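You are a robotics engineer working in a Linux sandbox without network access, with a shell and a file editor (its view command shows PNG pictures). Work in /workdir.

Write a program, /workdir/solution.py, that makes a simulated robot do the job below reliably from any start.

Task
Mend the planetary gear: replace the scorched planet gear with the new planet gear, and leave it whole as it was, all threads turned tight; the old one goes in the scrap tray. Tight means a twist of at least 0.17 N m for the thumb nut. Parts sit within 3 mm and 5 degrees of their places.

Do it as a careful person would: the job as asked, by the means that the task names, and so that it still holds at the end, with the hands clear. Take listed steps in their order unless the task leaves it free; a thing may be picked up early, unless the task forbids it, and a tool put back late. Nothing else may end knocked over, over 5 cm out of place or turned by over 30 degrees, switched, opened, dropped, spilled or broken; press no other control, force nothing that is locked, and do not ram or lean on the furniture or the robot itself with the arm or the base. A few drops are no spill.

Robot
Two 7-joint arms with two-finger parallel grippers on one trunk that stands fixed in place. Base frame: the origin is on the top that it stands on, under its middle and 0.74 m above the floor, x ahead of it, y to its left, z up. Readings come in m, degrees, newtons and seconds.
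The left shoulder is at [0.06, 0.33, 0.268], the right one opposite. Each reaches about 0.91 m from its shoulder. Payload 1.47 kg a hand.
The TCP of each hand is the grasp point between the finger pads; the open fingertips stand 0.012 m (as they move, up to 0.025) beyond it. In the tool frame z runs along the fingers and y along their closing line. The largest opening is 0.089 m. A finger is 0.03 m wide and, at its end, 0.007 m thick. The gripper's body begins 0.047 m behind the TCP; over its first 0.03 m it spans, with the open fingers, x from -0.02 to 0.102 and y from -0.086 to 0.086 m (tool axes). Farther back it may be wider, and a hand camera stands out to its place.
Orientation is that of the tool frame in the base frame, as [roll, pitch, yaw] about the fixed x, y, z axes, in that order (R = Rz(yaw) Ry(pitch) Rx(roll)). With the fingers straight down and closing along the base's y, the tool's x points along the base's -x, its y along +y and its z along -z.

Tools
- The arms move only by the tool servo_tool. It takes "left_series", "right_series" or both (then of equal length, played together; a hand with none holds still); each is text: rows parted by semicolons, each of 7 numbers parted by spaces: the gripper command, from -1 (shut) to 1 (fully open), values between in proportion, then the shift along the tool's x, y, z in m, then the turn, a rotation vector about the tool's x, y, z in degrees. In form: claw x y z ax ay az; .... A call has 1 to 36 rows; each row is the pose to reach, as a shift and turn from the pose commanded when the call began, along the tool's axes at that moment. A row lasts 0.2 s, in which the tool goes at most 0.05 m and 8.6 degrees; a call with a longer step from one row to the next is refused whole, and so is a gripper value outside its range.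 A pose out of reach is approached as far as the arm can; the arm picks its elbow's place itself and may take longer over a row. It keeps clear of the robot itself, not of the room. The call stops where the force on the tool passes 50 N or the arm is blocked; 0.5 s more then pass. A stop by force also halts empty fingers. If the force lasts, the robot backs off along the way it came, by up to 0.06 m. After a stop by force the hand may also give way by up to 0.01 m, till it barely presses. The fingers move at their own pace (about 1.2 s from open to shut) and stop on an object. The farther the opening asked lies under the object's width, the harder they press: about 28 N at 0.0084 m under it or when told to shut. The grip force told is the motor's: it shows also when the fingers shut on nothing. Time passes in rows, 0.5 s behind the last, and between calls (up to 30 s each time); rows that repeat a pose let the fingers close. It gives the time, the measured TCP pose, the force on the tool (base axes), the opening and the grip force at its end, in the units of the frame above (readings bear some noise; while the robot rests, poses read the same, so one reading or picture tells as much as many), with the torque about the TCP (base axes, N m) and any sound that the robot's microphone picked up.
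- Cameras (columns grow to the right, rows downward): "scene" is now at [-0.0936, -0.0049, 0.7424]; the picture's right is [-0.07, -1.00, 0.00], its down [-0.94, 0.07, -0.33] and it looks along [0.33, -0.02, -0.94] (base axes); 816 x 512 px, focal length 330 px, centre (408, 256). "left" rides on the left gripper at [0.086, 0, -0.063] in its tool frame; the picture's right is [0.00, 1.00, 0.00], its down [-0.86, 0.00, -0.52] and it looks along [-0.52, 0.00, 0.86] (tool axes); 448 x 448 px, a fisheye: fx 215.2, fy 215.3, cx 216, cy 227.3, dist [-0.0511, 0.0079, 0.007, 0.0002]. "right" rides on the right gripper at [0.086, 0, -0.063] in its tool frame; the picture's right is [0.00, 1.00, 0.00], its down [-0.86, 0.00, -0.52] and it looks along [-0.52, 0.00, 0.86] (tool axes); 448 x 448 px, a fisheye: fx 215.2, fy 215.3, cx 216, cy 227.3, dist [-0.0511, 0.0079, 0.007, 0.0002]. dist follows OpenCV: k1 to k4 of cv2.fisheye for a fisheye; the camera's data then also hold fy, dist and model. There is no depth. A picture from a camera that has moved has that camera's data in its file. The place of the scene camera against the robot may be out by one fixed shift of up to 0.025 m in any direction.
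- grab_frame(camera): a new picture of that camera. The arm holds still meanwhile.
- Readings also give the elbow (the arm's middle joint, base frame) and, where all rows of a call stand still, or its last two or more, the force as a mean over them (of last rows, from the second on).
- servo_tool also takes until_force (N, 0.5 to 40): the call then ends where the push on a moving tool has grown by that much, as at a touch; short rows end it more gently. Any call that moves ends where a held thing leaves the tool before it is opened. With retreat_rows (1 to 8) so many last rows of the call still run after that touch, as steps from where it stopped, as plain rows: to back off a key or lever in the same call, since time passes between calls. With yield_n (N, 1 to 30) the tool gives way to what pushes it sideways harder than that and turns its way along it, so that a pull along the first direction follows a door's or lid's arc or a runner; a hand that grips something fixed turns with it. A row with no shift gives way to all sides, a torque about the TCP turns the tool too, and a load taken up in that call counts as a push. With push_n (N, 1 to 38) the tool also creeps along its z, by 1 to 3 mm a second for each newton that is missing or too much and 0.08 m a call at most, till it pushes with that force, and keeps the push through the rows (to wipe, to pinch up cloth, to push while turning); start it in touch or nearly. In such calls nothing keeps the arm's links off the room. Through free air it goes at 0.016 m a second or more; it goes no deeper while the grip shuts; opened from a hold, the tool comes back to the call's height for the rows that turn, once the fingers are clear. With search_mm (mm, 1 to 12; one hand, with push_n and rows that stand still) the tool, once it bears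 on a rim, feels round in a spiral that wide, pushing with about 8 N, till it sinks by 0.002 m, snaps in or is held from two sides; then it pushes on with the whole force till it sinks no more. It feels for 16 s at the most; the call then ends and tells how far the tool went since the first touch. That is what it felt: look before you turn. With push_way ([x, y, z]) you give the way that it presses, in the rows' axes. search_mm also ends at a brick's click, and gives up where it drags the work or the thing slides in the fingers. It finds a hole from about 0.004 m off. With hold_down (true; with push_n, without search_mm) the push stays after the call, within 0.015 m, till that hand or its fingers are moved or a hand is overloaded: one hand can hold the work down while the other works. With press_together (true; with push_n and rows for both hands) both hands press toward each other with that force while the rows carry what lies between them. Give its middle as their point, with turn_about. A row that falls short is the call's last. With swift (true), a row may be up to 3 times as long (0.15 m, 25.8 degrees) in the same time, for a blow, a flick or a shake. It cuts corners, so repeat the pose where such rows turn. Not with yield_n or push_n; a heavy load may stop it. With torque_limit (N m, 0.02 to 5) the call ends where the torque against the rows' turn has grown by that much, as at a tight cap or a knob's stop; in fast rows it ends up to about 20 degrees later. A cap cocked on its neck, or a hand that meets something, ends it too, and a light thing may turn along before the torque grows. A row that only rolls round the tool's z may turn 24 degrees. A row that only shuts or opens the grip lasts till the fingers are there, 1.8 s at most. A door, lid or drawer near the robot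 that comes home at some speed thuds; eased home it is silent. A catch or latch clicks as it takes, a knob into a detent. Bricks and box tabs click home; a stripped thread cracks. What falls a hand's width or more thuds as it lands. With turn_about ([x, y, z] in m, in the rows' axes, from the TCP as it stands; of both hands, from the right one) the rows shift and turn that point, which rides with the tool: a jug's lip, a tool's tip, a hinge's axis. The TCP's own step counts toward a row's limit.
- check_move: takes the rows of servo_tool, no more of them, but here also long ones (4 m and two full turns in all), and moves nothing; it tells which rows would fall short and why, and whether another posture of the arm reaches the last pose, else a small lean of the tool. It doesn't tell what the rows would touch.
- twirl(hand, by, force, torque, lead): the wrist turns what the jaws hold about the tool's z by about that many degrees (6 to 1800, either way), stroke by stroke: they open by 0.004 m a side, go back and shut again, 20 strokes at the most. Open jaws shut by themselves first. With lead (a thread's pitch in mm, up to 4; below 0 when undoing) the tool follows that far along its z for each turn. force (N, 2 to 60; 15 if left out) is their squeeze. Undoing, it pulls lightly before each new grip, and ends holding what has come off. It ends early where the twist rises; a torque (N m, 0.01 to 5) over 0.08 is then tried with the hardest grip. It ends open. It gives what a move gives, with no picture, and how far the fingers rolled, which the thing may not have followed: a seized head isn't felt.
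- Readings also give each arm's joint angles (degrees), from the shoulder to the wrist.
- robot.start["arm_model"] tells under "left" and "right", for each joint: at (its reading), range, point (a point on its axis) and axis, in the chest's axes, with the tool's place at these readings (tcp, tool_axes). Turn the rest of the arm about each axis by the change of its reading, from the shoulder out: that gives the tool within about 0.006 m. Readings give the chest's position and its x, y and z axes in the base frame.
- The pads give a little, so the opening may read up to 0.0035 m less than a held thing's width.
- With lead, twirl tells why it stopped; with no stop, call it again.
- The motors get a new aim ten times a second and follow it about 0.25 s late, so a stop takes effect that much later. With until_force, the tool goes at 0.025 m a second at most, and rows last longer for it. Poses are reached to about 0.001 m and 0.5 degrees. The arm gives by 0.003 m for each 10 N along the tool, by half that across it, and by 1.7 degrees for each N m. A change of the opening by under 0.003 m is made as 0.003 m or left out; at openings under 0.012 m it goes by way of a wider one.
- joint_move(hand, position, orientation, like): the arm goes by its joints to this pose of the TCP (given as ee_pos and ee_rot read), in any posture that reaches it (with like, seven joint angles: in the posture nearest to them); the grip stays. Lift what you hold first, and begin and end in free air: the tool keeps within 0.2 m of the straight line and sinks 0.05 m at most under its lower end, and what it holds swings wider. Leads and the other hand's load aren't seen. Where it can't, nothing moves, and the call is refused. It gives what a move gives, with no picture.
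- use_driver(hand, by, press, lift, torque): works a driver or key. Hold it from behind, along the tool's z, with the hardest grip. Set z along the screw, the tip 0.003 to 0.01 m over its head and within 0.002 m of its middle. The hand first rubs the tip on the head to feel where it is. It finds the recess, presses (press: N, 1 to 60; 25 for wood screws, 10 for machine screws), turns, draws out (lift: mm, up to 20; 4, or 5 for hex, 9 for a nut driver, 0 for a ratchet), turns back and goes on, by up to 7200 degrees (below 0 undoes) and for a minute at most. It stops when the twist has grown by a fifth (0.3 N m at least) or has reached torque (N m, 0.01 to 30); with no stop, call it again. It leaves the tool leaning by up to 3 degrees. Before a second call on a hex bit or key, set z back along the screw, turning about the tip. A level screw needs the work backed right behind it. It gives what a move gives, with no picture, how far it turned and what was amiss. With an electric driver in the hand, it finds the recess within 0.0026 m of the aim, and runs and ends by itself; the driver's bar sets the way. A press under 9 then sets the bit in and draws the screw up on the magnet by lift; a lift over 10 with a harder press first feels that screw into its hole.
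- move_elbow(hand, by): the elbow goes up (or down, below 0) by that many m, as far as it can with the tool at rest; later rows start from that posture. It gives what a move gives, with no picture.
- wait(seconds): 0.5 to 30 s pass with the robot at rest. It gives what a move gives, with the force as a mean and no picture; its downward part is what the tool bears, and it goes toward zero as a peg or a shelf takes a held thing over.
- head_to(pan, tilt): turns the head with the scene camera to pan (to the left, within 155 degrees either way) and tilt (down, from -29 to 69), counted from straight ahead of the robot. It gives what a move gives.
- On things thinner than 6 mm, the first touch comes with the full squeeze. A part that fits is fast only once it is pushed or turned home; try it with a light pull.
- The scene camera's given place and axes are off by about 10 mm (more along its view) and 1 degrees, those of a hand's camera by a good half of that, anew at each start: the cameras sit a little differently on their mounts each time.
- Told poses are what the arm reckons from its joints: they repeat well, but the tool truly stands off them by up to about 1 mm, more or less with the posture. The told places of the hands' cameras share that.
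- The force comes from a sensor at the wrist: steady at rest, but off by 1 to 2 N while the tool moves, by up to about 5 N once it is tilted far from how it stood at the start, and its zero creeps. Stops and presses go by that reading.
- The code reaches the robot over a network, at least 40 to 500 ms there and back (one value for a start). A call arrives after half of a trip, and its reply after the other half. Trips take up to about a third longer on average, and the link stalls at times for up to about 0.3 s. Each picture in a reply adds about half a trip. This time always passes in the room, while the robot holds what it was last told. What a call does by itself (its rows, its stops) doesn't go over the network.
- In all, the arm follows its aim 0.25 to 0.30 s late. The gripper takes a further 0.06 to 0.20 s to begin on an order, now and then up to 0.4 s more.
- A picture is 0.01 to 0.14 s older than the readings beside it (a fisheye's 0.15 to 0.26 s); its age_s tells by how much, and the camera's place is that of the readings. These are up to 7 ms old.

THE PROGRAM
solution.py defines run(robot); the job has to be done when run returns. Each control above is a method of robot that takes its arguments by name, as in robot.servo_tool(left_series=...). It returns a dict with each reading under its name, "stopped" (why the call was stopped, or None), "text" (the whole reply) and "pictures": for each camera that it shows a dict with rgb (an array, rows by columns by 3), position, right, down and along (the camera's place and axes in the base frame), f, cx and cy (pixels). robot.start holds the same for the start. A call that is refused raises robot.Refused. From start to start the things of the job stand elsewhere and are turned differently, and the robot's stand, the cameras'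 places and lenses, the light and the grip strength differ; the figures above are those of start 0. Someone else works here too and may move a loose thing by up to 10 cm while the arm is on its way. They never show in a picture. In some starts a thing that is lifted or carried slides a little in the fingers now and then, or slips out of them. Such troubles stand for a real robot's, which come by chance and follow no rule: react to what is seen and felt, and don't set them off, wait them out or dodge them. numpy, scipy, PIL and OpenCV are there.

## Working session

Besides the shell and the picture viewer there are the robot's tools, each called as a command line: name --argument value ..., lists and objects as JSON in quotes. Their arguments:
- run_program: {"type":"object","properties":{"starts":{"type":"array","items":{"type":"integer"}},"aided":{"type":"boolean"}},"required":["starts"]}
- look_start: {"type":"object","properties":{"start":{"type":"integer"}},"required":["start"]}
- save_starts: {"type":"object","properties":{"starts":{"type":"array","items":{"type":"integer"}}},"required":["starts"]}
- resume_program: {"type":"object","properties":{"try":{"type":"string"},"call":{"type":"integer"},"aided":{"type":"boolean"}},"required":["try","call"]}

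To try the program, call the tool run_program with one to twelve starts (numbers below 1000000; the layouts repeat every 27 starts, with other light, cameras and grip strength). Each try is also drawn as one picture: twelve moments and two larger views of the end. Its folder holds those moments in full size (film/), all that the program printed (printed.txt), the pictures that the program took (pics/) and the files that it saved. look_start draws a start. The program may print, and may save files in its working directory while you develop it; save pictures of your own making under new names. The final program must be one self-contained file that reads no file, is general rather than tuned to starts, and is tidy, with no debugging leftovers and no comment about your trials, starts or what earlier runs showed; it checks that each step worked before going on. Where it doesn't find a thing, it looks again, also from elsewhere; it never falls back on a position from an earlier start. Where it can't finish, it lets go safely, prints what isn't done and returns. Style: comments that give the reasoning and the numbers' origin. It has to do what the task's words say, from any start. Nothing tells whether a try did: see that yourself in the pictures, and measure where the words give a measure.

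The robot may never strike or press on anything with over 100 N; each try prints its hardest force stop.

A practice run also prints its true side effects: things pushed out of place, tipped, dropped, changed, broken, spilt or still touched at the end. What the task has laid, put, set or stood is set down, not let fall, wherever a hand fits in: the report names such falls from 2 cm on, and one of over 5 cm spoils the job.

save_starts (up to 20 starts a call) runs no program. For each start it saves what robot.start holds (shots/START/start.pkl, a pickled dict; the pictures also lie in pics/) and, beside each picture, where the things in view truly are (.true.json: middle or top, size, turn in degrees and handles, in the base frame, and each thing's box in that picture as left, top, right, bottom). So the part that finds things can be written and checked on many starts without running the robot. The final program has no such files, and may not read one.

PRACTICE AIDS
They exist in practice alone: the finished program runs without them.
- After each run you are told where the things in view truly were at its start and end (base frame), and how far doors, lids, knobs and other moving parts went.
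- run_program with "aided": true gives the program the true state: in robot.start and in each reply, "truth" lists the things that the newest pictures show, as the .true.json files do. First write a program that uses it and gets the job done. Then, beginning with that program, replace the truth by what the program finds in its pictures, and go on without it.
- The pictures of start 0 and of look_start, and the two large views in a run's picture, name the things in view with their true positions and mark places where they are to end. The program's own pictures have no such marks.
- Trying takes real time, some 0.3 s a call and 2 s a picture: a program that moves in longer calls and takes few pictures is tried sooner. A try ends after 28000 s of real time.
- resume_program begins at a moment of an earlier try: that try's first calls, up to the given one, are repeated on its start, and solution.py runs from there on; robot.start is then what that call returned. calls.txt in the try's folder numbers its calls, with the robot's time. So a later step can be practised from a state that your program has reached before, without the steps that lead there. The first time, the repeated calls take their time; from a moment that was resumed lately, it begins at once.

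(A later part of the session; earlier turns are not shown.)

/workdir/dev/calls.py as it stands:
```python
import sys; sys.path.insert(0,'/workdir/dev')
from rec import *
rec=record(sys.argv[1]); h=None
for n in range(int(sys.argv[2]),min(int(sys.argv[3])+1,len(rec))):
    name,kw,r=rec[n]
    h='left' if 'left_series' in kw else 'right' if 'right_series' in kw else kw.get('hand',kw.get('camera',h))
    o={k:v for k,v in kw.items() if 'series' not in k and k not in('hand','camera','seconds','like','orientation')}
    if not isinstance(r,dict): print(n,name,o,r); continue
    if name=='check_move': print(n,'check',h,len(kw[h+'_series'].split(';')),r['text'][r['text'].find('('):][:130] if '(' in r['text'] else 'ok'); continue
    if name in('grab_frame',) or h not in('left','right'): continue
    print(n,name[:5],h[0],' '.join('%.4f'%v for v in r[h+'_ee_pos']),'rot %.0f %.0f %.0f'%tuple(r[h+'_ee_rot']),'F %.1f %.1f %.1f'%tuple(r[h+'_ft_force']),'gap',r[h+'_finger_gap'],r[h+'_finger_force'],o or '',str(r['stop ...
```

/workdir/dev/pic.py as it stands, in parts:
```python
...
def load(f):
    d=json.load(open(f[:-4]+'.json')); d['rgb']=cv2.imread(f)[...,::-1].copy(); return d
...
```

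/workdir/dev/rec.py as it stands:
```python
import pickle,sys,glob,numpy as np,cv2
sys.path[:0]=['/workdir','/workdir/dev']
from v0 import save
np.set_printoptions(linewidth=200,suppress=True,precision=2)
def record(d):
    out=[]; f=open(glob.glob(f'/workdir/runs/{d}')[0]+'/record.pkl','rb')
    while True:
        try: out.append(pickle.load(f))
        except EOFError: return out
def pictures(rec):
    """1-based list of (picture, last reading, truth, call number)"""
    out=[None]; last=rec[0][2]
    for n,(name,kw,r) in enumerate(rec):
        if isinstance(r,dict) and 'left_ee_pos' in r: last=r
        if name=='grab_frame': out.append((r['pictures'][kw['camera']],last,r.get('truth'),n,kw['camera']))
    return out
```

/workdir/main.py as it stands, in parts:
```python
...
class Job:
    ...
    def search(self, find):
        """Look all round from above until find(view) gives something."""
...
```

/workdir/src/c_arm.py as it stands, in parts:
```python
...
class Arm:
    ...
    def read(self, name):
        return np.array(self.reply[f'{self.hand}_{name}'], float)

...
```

```bash
cd /workdir && python dev/calls.py 038_start56 280 293 | cut -c1-200; python - <<'E'
import sys; sys.path.insert(0,'/workdir/dev')
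from rec import *
rec=record('038_start56')
for n in (287,288,289): print(rec[n][1], [l for l in rec[n][2]['text'].split('\n') if 'reach' in l or 'joint angles' in l and 'right' in l])
E
echo; grep -v margin runs/038_start65/log.txt | grep -B6 -A6 "MISHAP thumb nut OutOf" | cut -c1-170;  python dev/calls.py 038_start65 470 492 | cut -c1-200
```

```text
281 servo r 0.2258 0.3417 0.0579 rot 179 12 0 F 0.3 -0.7 0.5 gap 0.0236 27.7 {'until_force': 5} 
282 servo r 0.2257 0.3418 0.0496 rot 179 12 0 F 0.5 -0.8 0.7 gap 0.0236 28.2 {'until_force': 2} in row 6 (right hand): the force on the tool changed by as muc
283 servo r 0.2257 0.3419 0.0500 rot 179 12 0 F 0.3 -0.7 0.9 gap 0.0396 0.0  
284 servo r 0.2249 0.3407 0.0892 rot 179 12 0 F 0.1 -1.0 0.5 gap 0.0396 0.1  
285 servo r 0.2255 0.3415 0.1256 rot 179 12 0 F 0.0 -0.4 0.5 gap 0.0396 0.0  
286 wait r 0.2256 0.3414 0.1257 rot 179 12 0 F 0.1 -1.1 1.0 gap 0.0396 0.1  
288 servo r 0.2254 0.3416 0.1334 rot 179 12 0 F 0.1 -0.7 0.7 gap 0.0396 0.1  
289 servo r 0.2256 0.3417 0.1339 rot 179 12 0 F 0.3 -0.7 1.0 gap 0.0396 0.1 {'until_force': 5} 
290 servo r 0.2256 0.3416 0.1338 rot 179 12 0 F 0.4 -0.6 0.9 gap 0.0396 0.0  
291 servo r 0.2256 0.3416 0.1338 rot 179 12 0 F 0.3 -0.7 0.8 gap 0.0396 0.2 {'until_force': 5} 
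292 servo r 0.2256 0.3416 0.1338 rot 179 12 0 F 0.4 -0.8 1.0 gap 0.0396 0.1  
293 servo r 0.2256 0.3416 0.1338 rot 179 12 0 F 0.5 -0.7 0.9 gap 0.0396 0.1 {'until_force': 5} 
{'camera': 'right'} []
{'right_series': '-0.11011 -0.00563 0.00041 -0.02662 0.00000 0.00000 0.00000; -0.11011 -0.01126 0.00083 -0.05324 0.00000 0.00000 0.00000; -0.11011 -0.01689 0.00124 -0.07987 0.00000 0.00000 0.00000; -0.11011 -0.02251 0.00166 -0.10649 0.00000 0.00000 0.00000; -0.11011 -0.02814 0.00207 -0.13311 0.00000 0.00000 0.00000; -0.11011 -0.03377 0.00249 -0.15973 0.00000 0.00000 0.00000; -0.11011 -0.03940 0.00290 -0.18636 0.00000 0.00000 0.00000; -0.11011 -0.04503 0.00331 -0.21298 0.00000 0.00000 0.00000; -0.11011 -0.05066 0.00373 -0.23960 0.00000 0.00000 0.00000'} ['right_joint angles: [64.4, 63.5, 23.9, 37.1, -9.9, 85.5, 77.3]', 'right hand out of reach, approached as far as the arm can: row 1 (row 1: the arm would meet the other arm; short by 0.019 m and 0.0 degrees)']
{'right_series': '-0.11011 -0.00145 0.01994 0.00065 0.00000 0.00000 0.00000', 'until_force': 5} ['right_joint angles: [64.4, 63.5, 23.9, 37.1, -9.9, 85.5, 77.3]', 'right hand out of reach, approached as far as the arm can: row 1 (row 1: the arm would meet the other arm; short by 0.02 m and 0.0 degrees)']

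 891s c454 p50 probe thumb nut [-0.0012 0.0007] foot 0.0559 F [4.0 0.2000 -0.1000]
 900s c460 p50 probe thumb nut [-0.0014 0.0000] foot 0.0612 F [-0.1000 0.1000 1.1]
 910s c466 p50 probe thumb nut [-0.0012 -0.0007] foot 0.0590 F [1.3 -0.2000 0.0000]
 919s c472 p50 probe thumb nut [-0.0007 -0.0012] foot 0.0593 F [0.5 -0.4000 0.3000]
 925s c476 p50 probe thumb nut [-0.0000 -0.0014] foot 0.0597 F [0.1000 -0.1000 0.3000]
 929s c479 p50 probe thumb nut [0.0007 -0.0012] foot 0.0596 F [-0.3000 0.5 1.1]
 935s c483 p50 MISHAP thumb nut OutOfReach('the arm fell short of its aim')
 937s c485 p50 STOPPED servo_tool stopped in row 4 (left hand): the force on the tool passed its limit at 54 N (the readings are from after the stop); the commanded pose 
 937s c485 p50 MISHAP thumb nut Trouble('stopped in row 4 (left hand): the force on the tool passed its limit at 54 N (the readings are from after the stop); the commande
 942s c489 p51 over spot thumb nut [0.2630 -0.1044] 0.0000 0.0354
 947s c491 p51 set down thumb nut -0.0016 True
 951s c495 p52 parked ([0.2682 -0.1052], 0.0000) [0.2617 -0.1054] 29.7000
1026s c555 p66 picked thumb nut expected [0.0001 0.0000] seen [0.0001 0.0001]
470 servo l 0.1996 0.0338 0.0907 rot 180 0 72 F -0.6 1.8 5.4 gap 0.0223 28.1  
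471 servo l 0.1991 0.0334 0.0912 rot -180 0 72 F 0.1 1.6 5.5 gap 0.0223 27.2  
472 servo l 0.1991 0.0334 0.0912 rot 180 0 72 F 0.5 -0.4 0.3 gap 0.0223 28.0 {'until_force': 3} in row 2 (left hand): the force on the tool changed by as much
473 servo l 0.1992 0.0334 0.0912 rot 180 0 72 F -0.7 -0.3 4.5 gap 0.0223 27.8  
474 servo l 0.1999 0.0334 0.0916 rot 180 0 72 F -2.5 3.6 8.9 gap 0.0223 27.2  
475 servo l 0.1998 0.0334 0.0915 rot 180 0 72 F -2.4 3.6 9.0 gap 0.0223 28.1  
476 servo l 0.1998 0.0335 0.0916 rot 180 0 72 F 0.1 -0.1 0.3 gap 0.0223 28.4 {'until_force': 3} in row 2 (left hand): the force on the tool changed by as much
477 servo l 0.1998 0.0334 0.0915 rot 180 0 72 F -1.3 2.5 5.9 gap 0.0223 28.6  
478 servo l 0.2002 0.0337 0.0916 rot -180 -0 72 F -4.6 4.9 10.7 gap 0.0223 28.5  
479 servo l 0.2000 0.0339 0.0915 rot 180 0 72 F -0.3 0.5 1.1 gap 0.0223 27.4 {'until_force': 3} in row 2 (left hand): the force on the tool changed by as much
480 servo l 0.2001 0.0338 0.0915 rot -180 0 72 F -3.6 2.2 6.4 gap 0.0223 27.9  
481 servo l 0.2005 0.0335 0.0926 rot 180 0 72 F -3.2 2.1 10.3 gap 0.0223 27.8  
482 servo l 0.2006 0.0339 0.0932 rot 180 0 72 F -4.4 1.4 12.0 gap 0.0223 28.1  
483 servo l 0.2008 0.0340 0.0932 rot -180 0 72 F -6.4 2.5 13.8 gap 0.0223 27.7  
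484 check left 12 ok
485 servo l 0.1992 0.0285 0.0846 rot -177 -2 60 F 0.6 -0.3 -0.3 gap 0.0223 27.7  in row 4 (left hand): the force on the tool passed its limit a
486 check left 13 ok
487 servo l 0.2610 -0.1049 0.0672 rot -180 0 -0 F 0.0 -0.3 -0.6 gap 0.0223 27.2  
488 wait l 0.2611 -0.1047 0.0673 rot -180 0 -0 F 0.4 -0.2 -0.2 gap 0.0223 27.7  
490 servo l 0.2613 -0.1047 0.0397 rot -180 0 -0 F 0.4 -0.2 -0.1 gap 0.0223 28.3 {'until_force': 5} 
491 servo l 0.2611 -0.1053 0.0303 rot -180 0 -0 F 0.4 -0.3 0.2 gap 0.0223 27.6 {'until_force': 2} in row 7 (left hand): the force on the tool changed by as much
492 servo l 0.2610 -0.1053 0.0303 rot -180 0 -0 F 0.4 -0.2 0.2 gap 0.0383 0.1  
```

```bash
cd /workdir && grep -v margin runs/038_start65/log.txt | grep -B18 "MISHAP thumb nut OutOf" | head -14| cut -c1-170;  python dev/calls.py 038_start65 408 430 | cut -c1-150; echo; grep -v margin runs/038_start58/log.txt | grep -B14 "MISHAP thumb nut OutOf" | cut -c1-170; echo; grep -v margin runs/038_start85/log.txt | grep -B4 -A3 "MISHAP thumb nut OutOf" | cut -c1-170
```

```text
 811s c402 p50 probe thumb nut [0.0000 0.0000] foot 0.0527 F [0.3000 -0.2000 0.5]
 815s c405 p50 probe thumb nut [0.0007 0.0000] foot 0.0547 F [0.3000 -0.1000 0.8]
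 822s c409 p50 probe thumb nut [0.0004 0.0006] foot 0.0529 F [0.2000 -0.6 0.2000]
 830s c414 p50 probe thumb nut [-0.0003 0.0006] foot 0.0529 F [0.6 -0.4000 0.5]
 836s c418 p50 probe thumb nut [-0.0007 0.0000] foot 0.0532 F [0.6 0.1000 0.6]
 840s c421 p50 probe thumb nut [-0.0004 -0.0006] foot 0.0533 F [0.6 0.3000 0.6]
 848s c426 p50 probe thumb nut [0.0004 -0.0006] foot 0.0548 F [-0.7 1.3 0.0000]
 854s c430 p50 probe thumb nut [0.0014 0.0000] foot 0.0560 F [0.3000 -0.5 0.4000]
 860s c434 p50 probe thumb nut [0.0012 0.0007] foot 0.0564 F [0.1000 -0.3000 0.5]
 866s c438 p50 probe thumb nut [0.0007 0.0012] foot 0.0553 F [-1.4 -1.7 -0.3000]
 872s c442 p50 probe thumb nut [0.0000 0.0014] foot 0.0541 F [0.4000 -0.9 0.0000]
 881s c448 p50 probe thumb nut [-0.0007 0.0012] foot 0.0548 F [0.7 -0.5 0.6]
 891s c454 p50 probe thumb nut [-0.0012 0.0007] foot 0.0559 F [4.0 0.2000 -0.1000]
 900s c460 p50 probe thumb nut [-0.0014 0.0000] foot 0.0612 F [-0.1000 0.1000 1.1]
408 servo l 0.1999 0.0357 0.0884 rot -180 0 71 F 0.5 -0.4 0.0 gap 0.0229 28.0  
409 servo l 0.1998 0.0356 0.0848 rot -180 0 71 F 0.2 -0.6 0.2 gap 0.0229 27.8 {'until_force': 3} in row 4 (left hand): the force on the tool changed b
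410 servo l 0.1999 0.0356 0.0900 rot -180 0 71 F 0.5 -0.1 -0.1 gap 0.0229 27.9  
411 servo l 0.1990 0.0362 0.0882 rot -180 0 72 F 0.6 -0.3 0.0 gap 0.0229 27.6  
412 servo l 0.1994 0.0351 0.0880 rot 180 0 72 F 0.4 -0.4 0.0 gap 0.0229 28.1  
413 servo l 0.1996 0.0357 0.0882 rot 180 0 72 F 0.3 -0.2 0.0 gap 0.0229 27.9  
414 servo l 0.1996 0.0354 0.0848 rot 180 0 72 F 0.6 -0.4 0.5 gap 0.0229 27.9 {'until_force': 3} in row 4 (left hand): the force on the tool changed by
415 servo l 0.1998 0.0355 0.0905 rot 180 0 72 F 0.4 -0.3 -0.1 gap 0.0229 27.7  
416 servo l 0.1991 0.0355 0.0882 rot 180 0 72 F 0.6 -0.3 0.1 gap 0.0229 27.5  
417 servo l 0.1992 0.0350 0.0891 rot 180 0 72 F 0.3 -0.2 0.1 gap 0.0229 28.7  
418 servo l 0.1997 0.0353 0.0851 rot 180 0 72 F 0.6 0.1 0.6 gap 0.0229 27.9 {'until_force': 3} in row 4 (left hand): the force on the tool changed by 
419 servo l 0.1983 0.0343 0.0896 rot 180 0 72 F 0.2 -0.1 -0.1 gap 0.0229 27.8  
420 servo l 0.1994 0.0344 0.0885 rot 180 0 72 F 0.6 -0.3 0.0 gap 0.0229 27.9  
421 servo l 0.1996 0.0351 0.0852 rot 180 0 72 F 0.6 0.3 0.6 gap 0.0229 27.8 {'until_force': 3} in row 4 (left hand): the force on the tool changed by 
422 servo l 0.1997 0.0338 0.0898 rot 180 0 72 F -0.2 0.0 -0.3 gap 0.0229 27.9  
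423 servo l 0.1997 0.0344 0.0885 rot 180 0 72 F 0.4 -0.3 -0.1 gap 0.0229 27.6  
424 servo l 0.2004 0.0349 0.0884 rot 180 0 72 F 0.6 -0.3 -0.2 gap 0.0229 28.4  
425 servo l 0.2001 0.0344 0.0881 rot 180 0 72 F 0.3 -0.2 -0.1 gap 0.0229 28.0  
426 servo l 0.1998 0.0344 0.0867 rot 180 0 72 F -0.7 1.3 0.0 gap 0.0223 28.0 {'until_force': 3} in row 3 (left hand): the force on the tool changed by
427 servo l 0.2000 0.0341 0.0905 rot 180 0 72 F 0.5 -0.1 -0.2 gap 0.0223 27.6  
428 servo l 0.2008 0.0351 0.0885 rot 180 0 72 F 0.3 -0.3 -0.1 gap 0.0223 28.1  
429 servo l 0.2011 0.0352 0.0892 rot 180 0 72 F 0.3 -0.4 0.0 gap 0.0223 27.8  
430 servo l 0.2013 0.0350 0.0879 rot 180 0 72 F 0.3 -0.5 0.4 gap 0.0223 28.3 {'until_force': 3} in row 3 (left hand): the force on the tool changed by

 789s c405 p50 probe thumb nut [0.0000 0.0000] foot 0.0521 F [-0.8 -0.3000 0.9]
 793s c408 p50 probe thumb nut [0.0007 0.0000] foot 0.0544 F [-0.4000 0.1000 1.0]
 799s c412 p50 probe thumb nut [0.0004 0.0006] foot 0.0524 F [-1.4 -0.3000 0.5]
 808s c418 p50 probe thumb nut [-0.0003 0.0006] foot 0.0528 F [-0.6 0.2000 0.8]
 818s c424 p50 probe thumb nut [-0.0007 0.0000] foot 0.0532 F [-0.3000 0.0000 0.4000]
 827s c430 p50 probe thumb nut [-0.0004 -0.0006] foot 0.0549 F [-1.2 0.8 0.2000]
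 836s c436 p50 probe thumb nut [0.0004 -0.0006] foot 0.0559 F [-0.3000 0.1000 0.5]
 842s c440 p50 probe thumb nut [0.0014 0.0000] foot 0.0556 F [-0.7 -0.2000 1.2]
 851s c446 p50 probe thumb nut [0.0012 0.0007] foot 0.0544 F [-2.5 -0.4000 0.0000]
 860s c452 p50 probe thumb nut [0.0007 0.0012] foot 0.0537 F [-0.6 -0.1000 0.6]
 864s c455 p50 probe thumb nut [0.0000 0.0014] foot 0.0538 F [-0.2000 0.1000 1.1]
 873s c461 p50 probe thumb nut [-0.0007 0.0012] foot 0.0546 F [-0.1000 0.0000 0.6]
 882s c467 p50 probe thumb nut [-0.0012 0.0007] foot 0.0564 F [3.2 -0.5 0.3000]
 891s c473 p50 probe thumb nut [-0.0014 0.0000] foot 0.0568 F [0.5 -0.5 0.9]
 899s c478 p50 MISHAP thumb nut OutOfReach('the arm fell short of its aim')

 528s c290 p40 carrier turn 0.0886
 537s c295 p40 probe carrier [0.0000 0.0000] foot 0.0658 F [-0.2000 0.1000 -0.2000]
 540s c297 p40 home carrier 0 -0.0004 F [-0.3000 0.0000 0.5]
 544s c301 p41 fitted carrier 0.0886
 550s c307 p42 MISHAP thumb nut OutOfReach('the arm fell short of its aim')
 616s c370 p56 picked thumb nut expected [-0.0002 0.0000] seen [-0.0005 0.0002]
 622s c375 p57 hover thumb nut [-0.0005 0.0002] [-0.0006 0.0001] 0.0594
 630s c380 p57 probe thumb nut [0.0000 0.0000] foot 0.0531 F [0.0000 0.6 0.2000]
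```

```bash
cd /workdir && cat > /tmp/pr.py <<'E'
import glob,re,numpy as np
rows=[]
for f in sorted(glob.glob('/workdir/runs/0[123]*/log.txt')):
    seq=None
    for l in open(f):
        if ' hover thumb nut' in l:
            seq=[]; rows.append((f.split('/')[-2],l,seq))
        elif ' probe thumb nut' in l and seq is not None:
            m=re.search(r'foot (\S+) F \[(.*)\]',l); seq.append((float(m[1])*1e3,[float(x) for x in m[2].split()]))
rows=[r for r in rows if r[2]]
first=np.array([r[2][0][0] for r in rows]); print(len(rows)); print(np.histogram(first,np.arange(48,56.1,.25)))
for r in rows:
    if len(r[2])>1: print(r[0],r[1].split()[1],' '.join('%.1f'%s[0] for s in r[2]))
E
python /tmp/pr.py
```

```text
192
(array([ 0,  0,  0,  0,  1,  0,  1,  0,  4, 14, 44, 47, 45, 12,  3,  2,  2,
        3,  5,  4,  4,  1,  0,  0,  0,  0,  0,  0,  0,  0,  0,  0]), array([48.  , 48.25, 48.5 , 48.75, 49.  , 49.25, 49.5 , 49.75, 50.  ,
       50.25, 50.5 , 50.75, 51.  , 51.25, 51.5 , 51.75, 52.  , 52.25,
       52.5 , 52.75, 53.  , 53.25, 53.5 , 53.75, 54.  , 54.25, 54.5 ,
       54.75, 55.  , 55.25, 55.5 , 55.75, 56.  ]))
018_start10 c355 53.2 50.6
018_start10 c425 52.8 52.8 52.0 51.1
018_start5 c347 52.5 52.6 51.6
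018_start9 c423 52.1 50.3
021_start2 c403 52.4 52.1 52.8 52.9 52.5 52.0 49.4
021_start3 c430 52.6 50.4
022_start10 c319 52.9 52.2 52.3 52.8 52.7 51.7
022_start10 c418 53.3 53.2 50.8
022_start10 c508 52.8 52.9 52.9 53.2 53.0 52.9 51.3
027_start27 c385 53.2 53.2 52.8 53.8 53.8 52.9 52.2 50.3
027_start27 c487 52.9 50.9
027_start33 c411 52.6 52.0 50.3
027_start39 c357 53.1 50.2
027_start45 c357 51.9 50.2
029_start44 c377 52.4 51.2
029_start47 c450 52.6 50.7
038_start58 c394 52.1 52.1 54.4 52.4 52.8 53.2 54.9 55.9 55.6 54.4 53.7 53.8 54.6 56.4 56.8
038_start65 c394 52.4 52.7 54.7 52.9 52.9 53.2 53.3 54.8 56.0 56.4 55.3 54.1 54.8 55.9 61.2 59.0 59.3 59.7 59.6
038_start83 c541 52.6 50.5
038_start85 c375 53.1 50.7
```

```bash
cd /workdir && for r in 038_start65 038_start58; do grep -v margin runs/$r/log.txt | grep -E "picked thumb|hover thumb|probe thumb nut .0.0000 0.0000|set down thumb|over spot thumb" | cut -c1-150; echo; done; python dev/calls.py 038_start65 385 407 | cut -c1-150; python dev/calls.py 038_start58 392 412 | cut -c1-150
```

```text
 202s c105 p17 over spot thumb nut [0.2070 -0.1044] 0.0000 0.0359
 207s c107 p17 set down thumb nut 0.0005 True
 322s c146 p20 over spot thumb nut [0.2950 -0.0324] 67.5000 0.0355
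 326s c148 p20 set down thumb nut 0.0003 True
 440s c186 p23 over spot thumb nut [0.2950 0.1156] 0.0000 0.0357
 445s c188 p23 set down thumb nut -0.0000 True
 634s c316 p44 picked thumb nut expected [0.0000 0.0000] seen [-0.0004 0.0000]
 642s c321 p45 hover thumb nut [-0.0004 0.0000] [0.0000 -0.0001] 0.0595
 651s c326 p45 probe thumb nut [0.0000 0.0000] foot 0.0508 F [0.0000 -0.1000 0.5]
 791s c389 p49 picked thumb nut expected [-0.0003 -0.0000] seen [0.0004 0.0000]
 797s c394 p50 hover thumb nut [0.0004 0.0000] [0.0006 -0.0001] 0.0598
 801s c396 p50 probe thumb nut [0.0000 0.0000] foot 0.0524 F [0.2000 0.4000 0.3000]
 811s c402 p50 probe thumb nut [0.0000 0.0000] foot 0.0527 F [0.3000 -0.2000 0.5]
 942s c489 p51 over spot thumb nut [0.2630 -0.1044] 0.0000 0.0354
 947s c491 p51 set down thumb nut -0.0016 True
1026s c555 p66 picked thumb nut expected [0.0001 0.0000] seen [0.0001 0.0001]
1033s c560 p67 hover thumb nut [0.0001 0.0001] [0.0003 0.0001] 0.0598
1038s c563 p67 probe thumb nut [0.0000 0.0000] foot 0.0510 F [0.2000 0.1000 0.2000]
1174s c620 p71 picked thumb nut expected [0.0004 0.0000] seen [-0.0005 0.0002]
1181s c625 p72 hover thumb nut [-0.0005 0.0002] [-0.0002 0.0001] 0.0594
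1187s c628 p72 probe thumb nut [0.0000 0.0000] foot 0.0505 F [0.0000 -0.5 0.0000]

 209s c112 p17 over spot thumb nut [0.1911 -0.1053] 0.0000 0.0362
 213s c114 p17 set down thumb nut 0.0001 True
 328s c155 p20 over spot thumb nut [0.2831 0.0147] 90.0000 0.0361
 333s c157 p20 set down thumb nut 0.0003 True
 450s c199 p23 over spot thumb nut [0.2911 0.1547] 67.5000 0.0358
 455s c201 p23 set down thumb nut 0.0002 True
 621s c324 p44 picked thumb nut expected [-0.0001 -0.0000] seen [-0.0003 -0.0003]
 627s c329 p45 hover thumb nut [-0.0003 -0.0003] [-0.0006 -0.0003] 0.0599
 631s c331 p45 probe thumb nut [0.0000 0.0000] foot 0.0511 F [-0.3000 -0.6 0.2000]
 766s c389 p49 picked thumb nut expected [0.0000 0.0000] seen [0.0004 -0.0003]
 771s c394 p50 hover thumb nut [0.0004 -0.0003] [0.0006 -0.0001] 0.0598
 780s c399 p50 probe thumb nut [0.0000 0.0000] foot 0.0521 F [-0.7 -0.4000 0.7]
 789s c405 p50 probe thumb nut [0.0000 0.0000] foot 0.0521 F [-0.8 -0.3000 0.9]
1017s c573 p69 over spot thumb nut [0.2791 0.0147] 90.0000 0.0357
1022s c575 p69 set down thumb nut -0.0051 True
1043s c592 p73 picked thumb nut expected [0.0000 -0.0000] seen [0.0009 -0.0003]
1048s c597 p74 hover thumb nut [0.0009 -0.0003] [0.0007 -0.0003] 0.0605
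1054s c600 p74 probe thumb nut [0.0000 0.0000] foot 0.0517 F [0.6 0.9 -0.1000]
1183s c655 p78 picked thumb nut expected [-0.0001 -0.0000] seen [-0.0004 -0.0003]
1190s c660 p79 hover thumb nut [-0.0004 -0.0003] [-0.0004 -0.0002] 0.0585
1193s c662 p79 probe thumb nut [0.0000 0.0000] foot 0.0506 F [0.6 0.8 0.5]

385 servo l 0.2966 -0.0308 0.0724 rot -180 0 90 F 0.4 0.0 0.0 gap 0.0319 0.0  
386 servo l 0.2956 -0.0306 0.0319 rot -180 0 90 F 0.1 0.0 -0.1 gap 0.0319 0.1 {'until_force': 5} 
387 servo l 0.2956 -0.0303 0.0330 rot -180 0 90 F 0.3 0.0 0.0 gap 0.0229 27.8  
388 wait l 0.2956 -0.0303 0.0330 rot -180 0 90 F 0.3 0.0 -0.1 gap 0.0229 28.3  
390 servo l 0.2957 -0.0305 0.0419 rot -180 0 90 F 0.3 0.1 0.0 gap 0.0229 28.0  
391 check left 11 ok
392 servo l 0.2003 0.0358 0.0915 rot 180 -0 71 F 0.5 -0.3 0.0 gap 0.0229 27.6  
393 wait l 0.2005 0.0354 0.0917 rot 180 -0 71 F 0.4 -0.3 0.0 gap 0.0229 28.1  
395 servo l 0.1998 0.0352 0.0882 rot 180 -0 71 F 0.6 -0.2 0.0 gap 0.0229 28.0  
396 servo l 0.1999 0.0356 0.0843 rot 180 -0 71 F 0.2 0.4 0.3 gap 0.0229 27.4 {'until_force': 3} in row 4 (left hand): the force on the tool changed by
397 servo l 0.1998 0.0343 0.0893 rot 180 -0 72 F 0.5 -0.4 0.0 gap 0.0229 28.0  
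398 servo l 0.1997 0.0356 0.0882 rot 180 -0 72 F 0.4 -0.3 0.1 gap 0.0229 28.0  
399 servo l 0.1989 0.0349 0.0884 rot 180 -0 71 F 0.3 -0.4 0.2 gap 0.0229 28.0  
400 servo l 0.2002 0.0350 0.0881 rot 180 -0 71 F 0.3 -0.4 0.3 gap 0.0229 28.2  
401 servo l 0.1997 0.0353 0.0888 rot 180 -0 71 F 0.7 -0.4 0.2 gap 0.0229 27.6  
402 servo l 0.1997 0.0354 0.0846 rot 180 -0 71 F 0.3 -0.2 0.5 gap 0.0229 27.8 {'until_force': 3} in row 4 (left hand): the force on the tool changed b
403 servo l 0.1997 0.0342 0.0900 rot 180 -0 71 F 0.4 -0.2 0.0 gap 0.0229 27.9  
404 servo l 0.2006 0.0349 0.0880 rot -180 0 71 F 0.4 -0.4 0.0 gap 0.0229 27.5  
405 servo l 0.2011 0.0347 0.0866 rot -180 0 71 F 0.3 -0.1 0.8 gap 0.0229 27.9 {'until_force': 3} in row 3 (left hand): the force on the tool changed b
406 servo l 0.2008 0.0348 0.0896 rot -180 0 71 F 0.4 -0.2 0.0 gap 0.0229 28.3  
407 servo l 0.2003 0.0355 0.0882 rot -180 0 71 F 0.1 -0.3 0.0 gap 0.0229 27.8  
392 servo l 0.1996 0.0345 0.0921 rot -180 0 72 F -0.6 -0.2 0.2 gap 0.0227 26.2  
393 wait l 0.1997 0.0345 0.0920 rot -180 0 72 F -0.5 -0.1 0.1 gap 0.0227 26.1  
395 servo l 0.1997 0.0339 0.0890 rot 180 -0 72 F -0.2 -0.1 -0.1 gap 0.0227 26.4  
396 servo l 0.2000 0.0339 0.0887 rot 180 -0 72 F -0.5 -0.2 0.3 gap 0.0227 25.7  
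397 servo l 0.2000 0.0339 0.0886 rot 180 -0 72 F -0.6 0.1 0.7 gap 0.0227 25.9  
398 servo l 0.2000 0.0343 0.0887 rot 180 -0 72 F -0.6 -0.4 0.2 gap 0.0227 25.6  
399 servo l 0.1997 0.0348 0.0843 rot 180 -0 72 F -0.7 -0.4 0.7 gap 0.0227 26.1 {'until_force': 3} in row 4 (left hand): the force on the tool changed 
400 servo l 0.1992 0.0345 0.0896 rot 180 -0 72 F -0.3 -0.1 0.2 gap 0.0227 25.7  
401 servo l 0.1996 0.0339 0.0888 rot -180 0 72 F -0.8 -0.4 0.1 gap 0.0227 25.7  
402 servo l 0.2001 0.0343 0.0889 rot -180 0 72 F -0.4 0.0 0.2 gap 0.0227 25.9  
403 servo l 0.2000 0.0337 0.0887 rot -180 0 72 F -0.2 -0.2 0.3 gap 0.0227 26.2  
404 servo l 0.1999 0.0344 0.0891 rot -180 0 72 F -0.7 -0.2 0.1 gap 0.0227 25.8  
405 servo l 0.2000 0.0347 0.0843 rot -180 0 72 F -0.8 -0.3 0.9 gap 0.0227 25.7 {'until_force': 3} in row 5 (left hand): the force on the tool changed 
406 servo l 0.1994 0.0346 0.0895 rot -180 0 72 F -0.4 -0.4 0.0 gap 0.0227 26.0  
407 servo l 0.2006 0.0343 0.0889 rot -180 0 72 F -0.5 -0.2 -0.1 gap 0.0227 26.0  
408 servo l 0.2011 0.0339 0.0866 rot -180 0 72 F -0.4 0.1 1.0 gap 0.0227 25.6 {'until_force': 3} in row 3 (left hand): the force on the tool changed b
409 servo l 0.2010 0.0341 0.0897 rot -180 0 72 F -0.2 -0.2 0.3 gap 0.0227 25.9  
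410 servo l 0.2000 0.0349 0.0890 rot 180 -0 71 F -0.4 -0.4 0.1 gap 0.0227 26.1  
411 servo l 0.2001 0.0346 0.0890 rot 180 -0 71 F -0.3 0.0 0.4 gap 0.0227 25.0  
412 servo l 0.1996 0.0348 0.0846 rot 180 -0 71 F -1.4 -0.3 0.5 gap 0.0227 25.5 {'until_force': 3} in row 4 (left hand): the force on the tool changed 
```

```bash
cd /workdir && cat > /tmp/pr2.py <<'E'
import sys,glob,re,pickle; sys.path.insert(0,'/workdir/dev')
from rec import *
rows=[]
for f in sorted(glob.glob('/workdir/runs/0[123]*/log.txt')):
    run=f.split('/')[-2]; L=open(f).read().split('\n')
    if not any('probe thumb' in l for l in L): continue
    try: rec=record(run)
    except Exception: continue
    cur=None
    for l in L:
        if ' picked thumb nut' in l:
            n=int(l.split()[1][1:]); h=rec[n][1].get('camera')
            if h is None: cur=None; continue
            a,b,w=rec[n-3][2],rec[n-2][2],rec[n-1][2]
            cur=dict(run=run,n=n,h=h,z0=a[h+'_ee_pos'][2],z1=b[h+'_ee_pos'][2],z2=w[h+'_ee_pos'][2],f=w[h+'_ft_force'][2],xy=a[h+'_ee_pos'][:2],P=[]); rows.append(cur)
        elif ' probe thumb nut' in l and cur:
            n=int(l.split()[1][1:]); r=rec[n][2]; h=cur['h']
            cur['P'].append((float(re.search(r'foot (\S+)',l)[1]),r[h+'_ft_force'],r[h+'_ee_pos']))
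        elif ' screw ' in l and cur and 'screw' not in cur: cur['screw']=int(l.split()[-1])
        elif ' tighten ' in l and cur:
            n=int(l.split()[1][1:]); cur['zend']=rec[n][2][cur['h']+'_ee_pos'][2]
rows=[r for r in rows if r['P']]; pickle.dump(rows,open('/tmp/pr2.pkl','wb'))
E
python /tmp/pr2.py; python - <<'E'
import pickle,numpy as np
R=[r for r in pickle.load(open('/tmp/pr2.pkl','rb')) if len(r['P'])==1]
A=np.array([[r['z0'],r['z1'],r['z2'],r['P'][0][0],r['P'][0][2][2],r['f']/1e3,r['P'][0][1][2]/1e3] for r in R])*1e3
print(len(A),'z0',A[:,0].mean(),A[:,0].std(),'z1',A[:,1].mean(),A[:,1].std(),'d',np.percentile(A[:,1]-A[:,0],[0,5,50,95,100]),'f',np.percentile(A[:,5],[0,50,100]))
for name,h in (('z0',A[:,0]),('z1',A[:,1]),('mean',(A[:,0]+A[:,1])/2),('const',0*A[:,0]+32.5)): print(name,np.round(np.percentile(A[:,4]-h,[0,2,50,98,100]),2),(A[:,4]-h).std())
X=np.c_[A[:,0]-32.5,A[:,1]-32.5,A[:,5],A[:,6],np.ones(len(A))]; c=np.linalg.lstsq(X,A[:,4],rcond=None)[0]; print(c,(A[:,4]-X@c).std())
for r in pickle.load(open('/tmp/pr2.pkl','rb')):
    if len(r['P'])>1: print(r['run'],r['h'][0],'d %.1f'%(1e3*(r['z1']-r['z0'])),' '.join('%.1f(%.1f)'%(1e3*p[0],np.hypot(*p[1][:2])) for p in r['P'][:8]), 'xy0',np.round(r['P'][0][2][:2]-np.array(r['P'][min(7,len(r['P'])-1)][2][:2]),4)*1e3)
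E
```

```text
Traceback (most recent call last):
  File "/tmp/pr2.py", line 19, in <module>
    elif ' screw ' in l and cur and 'screw' not in cur: cur['screw']=int(l.split()[-1])
                                                                     ~~~^^^^^^^^^^^^^^^
ValueError: invalid literal for int() with base 10: 'None'
Traceback (most recent call last):
  File "<stdin>", line 2, in <module>
FileNotFoundError: [Errno 2] No such file or directory: '/tmp/pr2.pkl'
```

```bash
cd /workdir && sed -i "/' screw ' in l/d" /tmp/pr2.py && python /tmp/pr2.py; cat > /tmp/pr3.py <<'E'
import pickle,numpy as np
R=[r for r in pickle.load(open('/tmp/pr2.pkl','rb')) if len(r['P'])==1]
A=np.array([[r['z0'],r['z1'],r['z2'],r['P'][0][0],r['P'][0][2][2],r['f']/1e3,r['P'][0][1][2]/1e3] for r in R])*1e3
print(len(A),'z0',A[:,0].mean(),A[:,0].std(),'z1',A[:,1].mean(),A[:,1].std(),'d',np.percentile(A[:,1]-A[:,0],[0,5,50,95,100]),'f',np.percentile(A[:,5],[0,50,100]))
for name,h in (('z0',A[:,0]),('z1',A[:,1]),('mean',(A[:,0]+A[:,1])/2),('const',0*A[:,0]+32.5)): print(name,np.round(np.percentile(A[:,4]-h,[0,2,50,98,100]),2),(A[:,4]-h).std())
X=np.c_[A[:,0]-32.5,A[:,1]-32.5,A[:,5],A[:,6],np.ones(len(A))]; c=np.linalg.lstsq(X,A[:,4],rcond=None)[0]; print(c,(A[:,4]-X@c).std())
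for r in pickle.load(open('/tmp/pr2.pkl','rb')):
    if len(r['P'])>1: print(r['run'],r['h'][0],'d %.1f'%(1e3*(r['z1']-r['z0'])),' '.join('%.1f(%.1f)'%(1e3*p[0],np.hypot(*p[1][:2])) for p in r['P'][:8]), 'xy0',np.round(r['P'][0][2][:2]-np.array(r['P'][min(7,len(r['P'])-1)][2][:2]),4)*1e3)
E
python /tmp/pr3.py
```

```text
172 z0 32.46860465116279 0.35658640881995307 z1 32.49883720930232 0.31714356885585876 d [-1.1 -0.3  0.   0.3  1. ] f [-1.4  0.1  1.8]
z0 [49.   50.1  50.8  51.52 51.8 ] 0.35184123204786083
z1 [49.  50.3 50.8 51.2 51.8] 0.2802319550316774
mean [49.   50.21 50.82 51.3  51.8 ] 0.2984359581090767
const [48.5  50.14 50.8  51.5  51.8 ] 0.38853698978133305
[-2.20605435e-02  8.52171554e-01 -3.79225268e-02 -1.24657775e-01
  8.33201001e+01] 0.2655497217559442
018_start10 r d 0.0 53.2(0.8) 50.6(0.2) xy0 [-0.3  1.3]
018_start10 r d -0.1 52.8(0.6) 52.8(0.4) 52.0(0.5) 51.1(0.1) xy0 [-0.9 -0.3]
018_start5 r d -0.2 52.5(0.5) 52.6(0.6) 51.6(0.5) xy0 [0.6 0.7]
018_start9 l d -0.1 52.1(2.3) 50.3(0.5) xy0 [0.5 0. ]
021_start2 r d -1.1 52.4(0.3) 52.1(0.6) 52.8(0.5) 52.9(0.3) 52.5(0.5) 52.0(0.4) 49.4(0.5) xy0 [1.1 1.1]
021_start3 r d 0.0 52.6(0.7) 50.4(0.8) xy0 [-0.3  1.3]
022_start10 r d -0.2 52.9(0.4) 52.2(0.8) 52.3(0.2) 52.8(0.6) 52.7(0.5) 51.7(0.1) xy0 [0.9 0.1]
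022_start10 r d 0.1 53.3(1.2) 53.2(0.6) 50.8(0.8) xy0 [-1.  1.]
022_start10 r d -0.4 52.8(0.6) 52.9(0.4) 52.9(1.0) 53.2(0.6) 53.0(0.6) 52.9(0.6) 51.3(3.7) xy0 [0.4 1.6]
027_start27 r d -0.2 53.2(1.2) 53.2(1.1) 52.8(1.4) 53.8(1.0) 53.8(1.4) 52.9(1.2) 52.2(1.1) 50.3(1.1) xy0 [-0.3  1.2]
027_start27 r d 0.0 52.9(1.4) 50.9(1.3) xy0 [0.1 0.3]
027_start33 r d 0.1 52.6(1.3) 52.0(0.4) 50.3(0.5) xy0 [-0.1  0.3]
027_start39 r d -0.2 53.1(0.2) 50.2(0.2) xy0 [0.9 1.3]
027_start45 r d -0.1 51.9(0.8) 50.2(0.5) xy0 [0.2 0.3]
029_start44 l d 0.2 52.4(0.7) 51.2(0.9) xy0 [-0.3 -0.2]
029_start47 l d 0.0 52.6(0.8) 50.7(1.0) xy0 [0.5 0. ]
038_start58 l d 1.0 52.1(0.8) 52.1(0.9) 54.4(0.4) 52.4(1.4) 52.8(0.6) 53.2(0.3) 54.9(1.4) 55.9(0.3) xy0 [-0.9  2. ]
038_start65 l d 1.1 52.4(0.4) 52.7(0.4) 54.7(0.3) 52.9(0.6) 52.9(0.7) 53.2(0.6) 53.3(0.7) 54.8(1.5) xy0 [0.1 1.2]
038_start83 r d 0.0 52.6(1.3) 50.5(0.6) xy0 [0.4 0.5]
038_start85 r d 0.1 53.1(0.6) 50.7(0.4) xy0 [0.9 0.4]
```

```bash
cd /workdir && python dev/calls.py 038_start85 302 312 | cut -c1-190; python - <<'E'
import sys; sys.path.insert(0,'/workdir/dev')
from rec import *
rec=record('038_start85')
for n in (306,307): print([l for l in rec[n][2]['text'].split('\n') if 'reach' in l or ('joint angles' in l or 'elbow' in l) and 'left' in l])
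E
for k in "new planet" carrier "hand wheel"; do echo $k; grep -h "probe $k" runs/0[123]*/log.txt | sed -E 's/.*foot ([0-9.]+).*/\1/' | sort -n | awk '{printf "%.1f ", $1*1000}' | fold -w 200; echo; done
```

```text
302 check left 8 ok
303 servo l 0.1678 -0.0970 0.1252 rot 180 0 0 F -0.1 0.0 0.3 gap 0.0889 0.0  
304 wait l 0.1676 -0.0968 0.1252 rot 180 0 0 F 0.0 -0.2 0.3 gap 0.0889 0.2  
306 servo l 0.1676 -0.0968 0.1251 rot 180 0 0 F -0.1 -0.1 0.3 gap 0.0515 0.0  
307 servo l 0.1690 -0.0971 0.1039 rot 180 0 0 F -0.3 0.4 0.1 gap 0.0515 0.0 {'until_force': 5} 
308 servo l 0.1692 -0.0969 0.1037 rot 180 0 0 F -0.2 0.2 0.0 gap 0.0597 0.0  
309 servo l 0.1699 -0.0966 0.1252 rot 180 0 0 F -0.1 -0.3 0.3 gap 0.0597 0.1  
310 servo l 0.1699 -0.0967 0.1250 rot 180 0 0 F -0.1 0.0 0.2 gap 0.0597 0.0  
311 servo l 0.1694 -0.0959 0.3703 rot 180 0 1 F 0.4 0.0 0.0 gap 0.0597 0.1  
312 joint l 0.2100 0.8907 0.3798 rot 180 -0 -75 F 0.4 -0.1 0.1 gap 0.0597 0.1 {'position': [0.21011504615946203, 0.8902369792476597, 0.38]} 
['left_joint angles: [175.3, -20.6, -97.1, 130.9, -27.1, 49.8, 96.0]', 'left_elbow: [0.1732, 0.287, 0.54]']
['left_joint angles: [175.5, -53.4, -90.4, 128.2, -59.9, 68.0, 117.6]', 'left_elbow: [0.2988, 0.2961, 0.4419]', 'left hand out of reach, approached as far as the arm can: row 5 (row 5: joint 1 at its end (1 is at the shoulder); short by 0.003 m and 0.0 degrees)']
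new planet
28.2 28.2 28.3 28.3 28.4 28.4 28.4 28.5 28.5 28.5 28.5 28.5 28.6 28.6 28.6 28.6 28.7 28.7 28.7 28.7 28.8 28.8 28.8 28.8 28.8 28.8 28.8 28.9 28.9 28.9 28.9 28.9 28.9 28.9 28.9 28.9 28.9 28.9 29.0 29.0 
29.0 29.0 29.0 29.0 29.0 29.0 29.0 29.0 29.1 29.1 29.1 29.1 29.1 29.1 29.1 29.1 29.1 29.2 29.2 29.2 29.2 29.3 29.3 29.3 29.3 29.3 29.4 29.4 29.4 29.4 29.4 29.4 29.4 29.4 29.5 29.5 29.5 29.5 29.6 29.6 
29.7 29.8 29.8 31.1 35.0 35.4 35.5 35.7 35.7 35.8 36.0 36.0 36.0 36.1 36.1 36.1 36.2 36.2 36.3 36.3 36.4 36.4 36.5 36.5 36.6 36.6 36.7 36.8 36.9 36.9 36.9 37.0 37.0 37.2 37.2 37.5 37.5 37.5 37.6 37.7 
37.9 38.0 38.4 
carrier
65.2 65.2 65.2 65.3 65.4 65.5 65.5 65.5 65.5 65.5 65.5 65.6 65.6 65.6 65.6 65.6 65.6 65.6 65.6 65.6 65.6 65.7 65.7 65.7 65.7 65.7 65.7 65.7 65.7 65.8 65.8 65.8 65.8 65.8 65.8 65.8 65.9 65.9 65.9 65.9 
65.9 65.9 65.9 65.9 65.9 66.0 66.0 66.0 66.0 66.0 66.0 66.0 66.0 66.0 66.0 66.1 66.1 66.1 66.1 66.1 66.1 66.1 66.1 66.1 66.1 66.1 66.1 66.1 66.2 66.2 66.2 66.2 66.3 66.3 66.3 66.4 66.4 66.5 66.5 66.5 
66.5 66.6 66.7 
hand wheel
68.2 68.2 68.3 68.4 68.5 68.5 68.5 68.6 68.6 68.6 68.6 68.6 68.6 68.7 68.7 68.7 68.7 68.7 68.7 68.7 68.7 68.7 68.8 68.8 68.8 68.8 68.8 68.8 68.8 68.8 68.8 68.8 68.8 68.9 68.9 68.9 68.9 68.9 68.9 68.9 
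68.9 68.9 68.9 68.9 69.0 69.0 69.0 69.0 69.0 69.0 69.0 69.0 69.0 69.0 69.0 69.0 69.0 69.0 69.0 69.0 69.0 69.0 69.0 69.0 69.0 69.1 69.1 69.1 69.1 69.1 69.1 69.1 69.1 69.1 69.2 69.2 69.2 69.2 69.2 69.2 
69.2 69.2 69.2 69.2 69.2 69.3 69.3 69.3 69.3 69.3 69.3 69.4 69.4 69.4 69.4 69.4 69.5 69.6 69.9 73.9 73.9 74.0 74.1 74.2 74.7 75.3 
```

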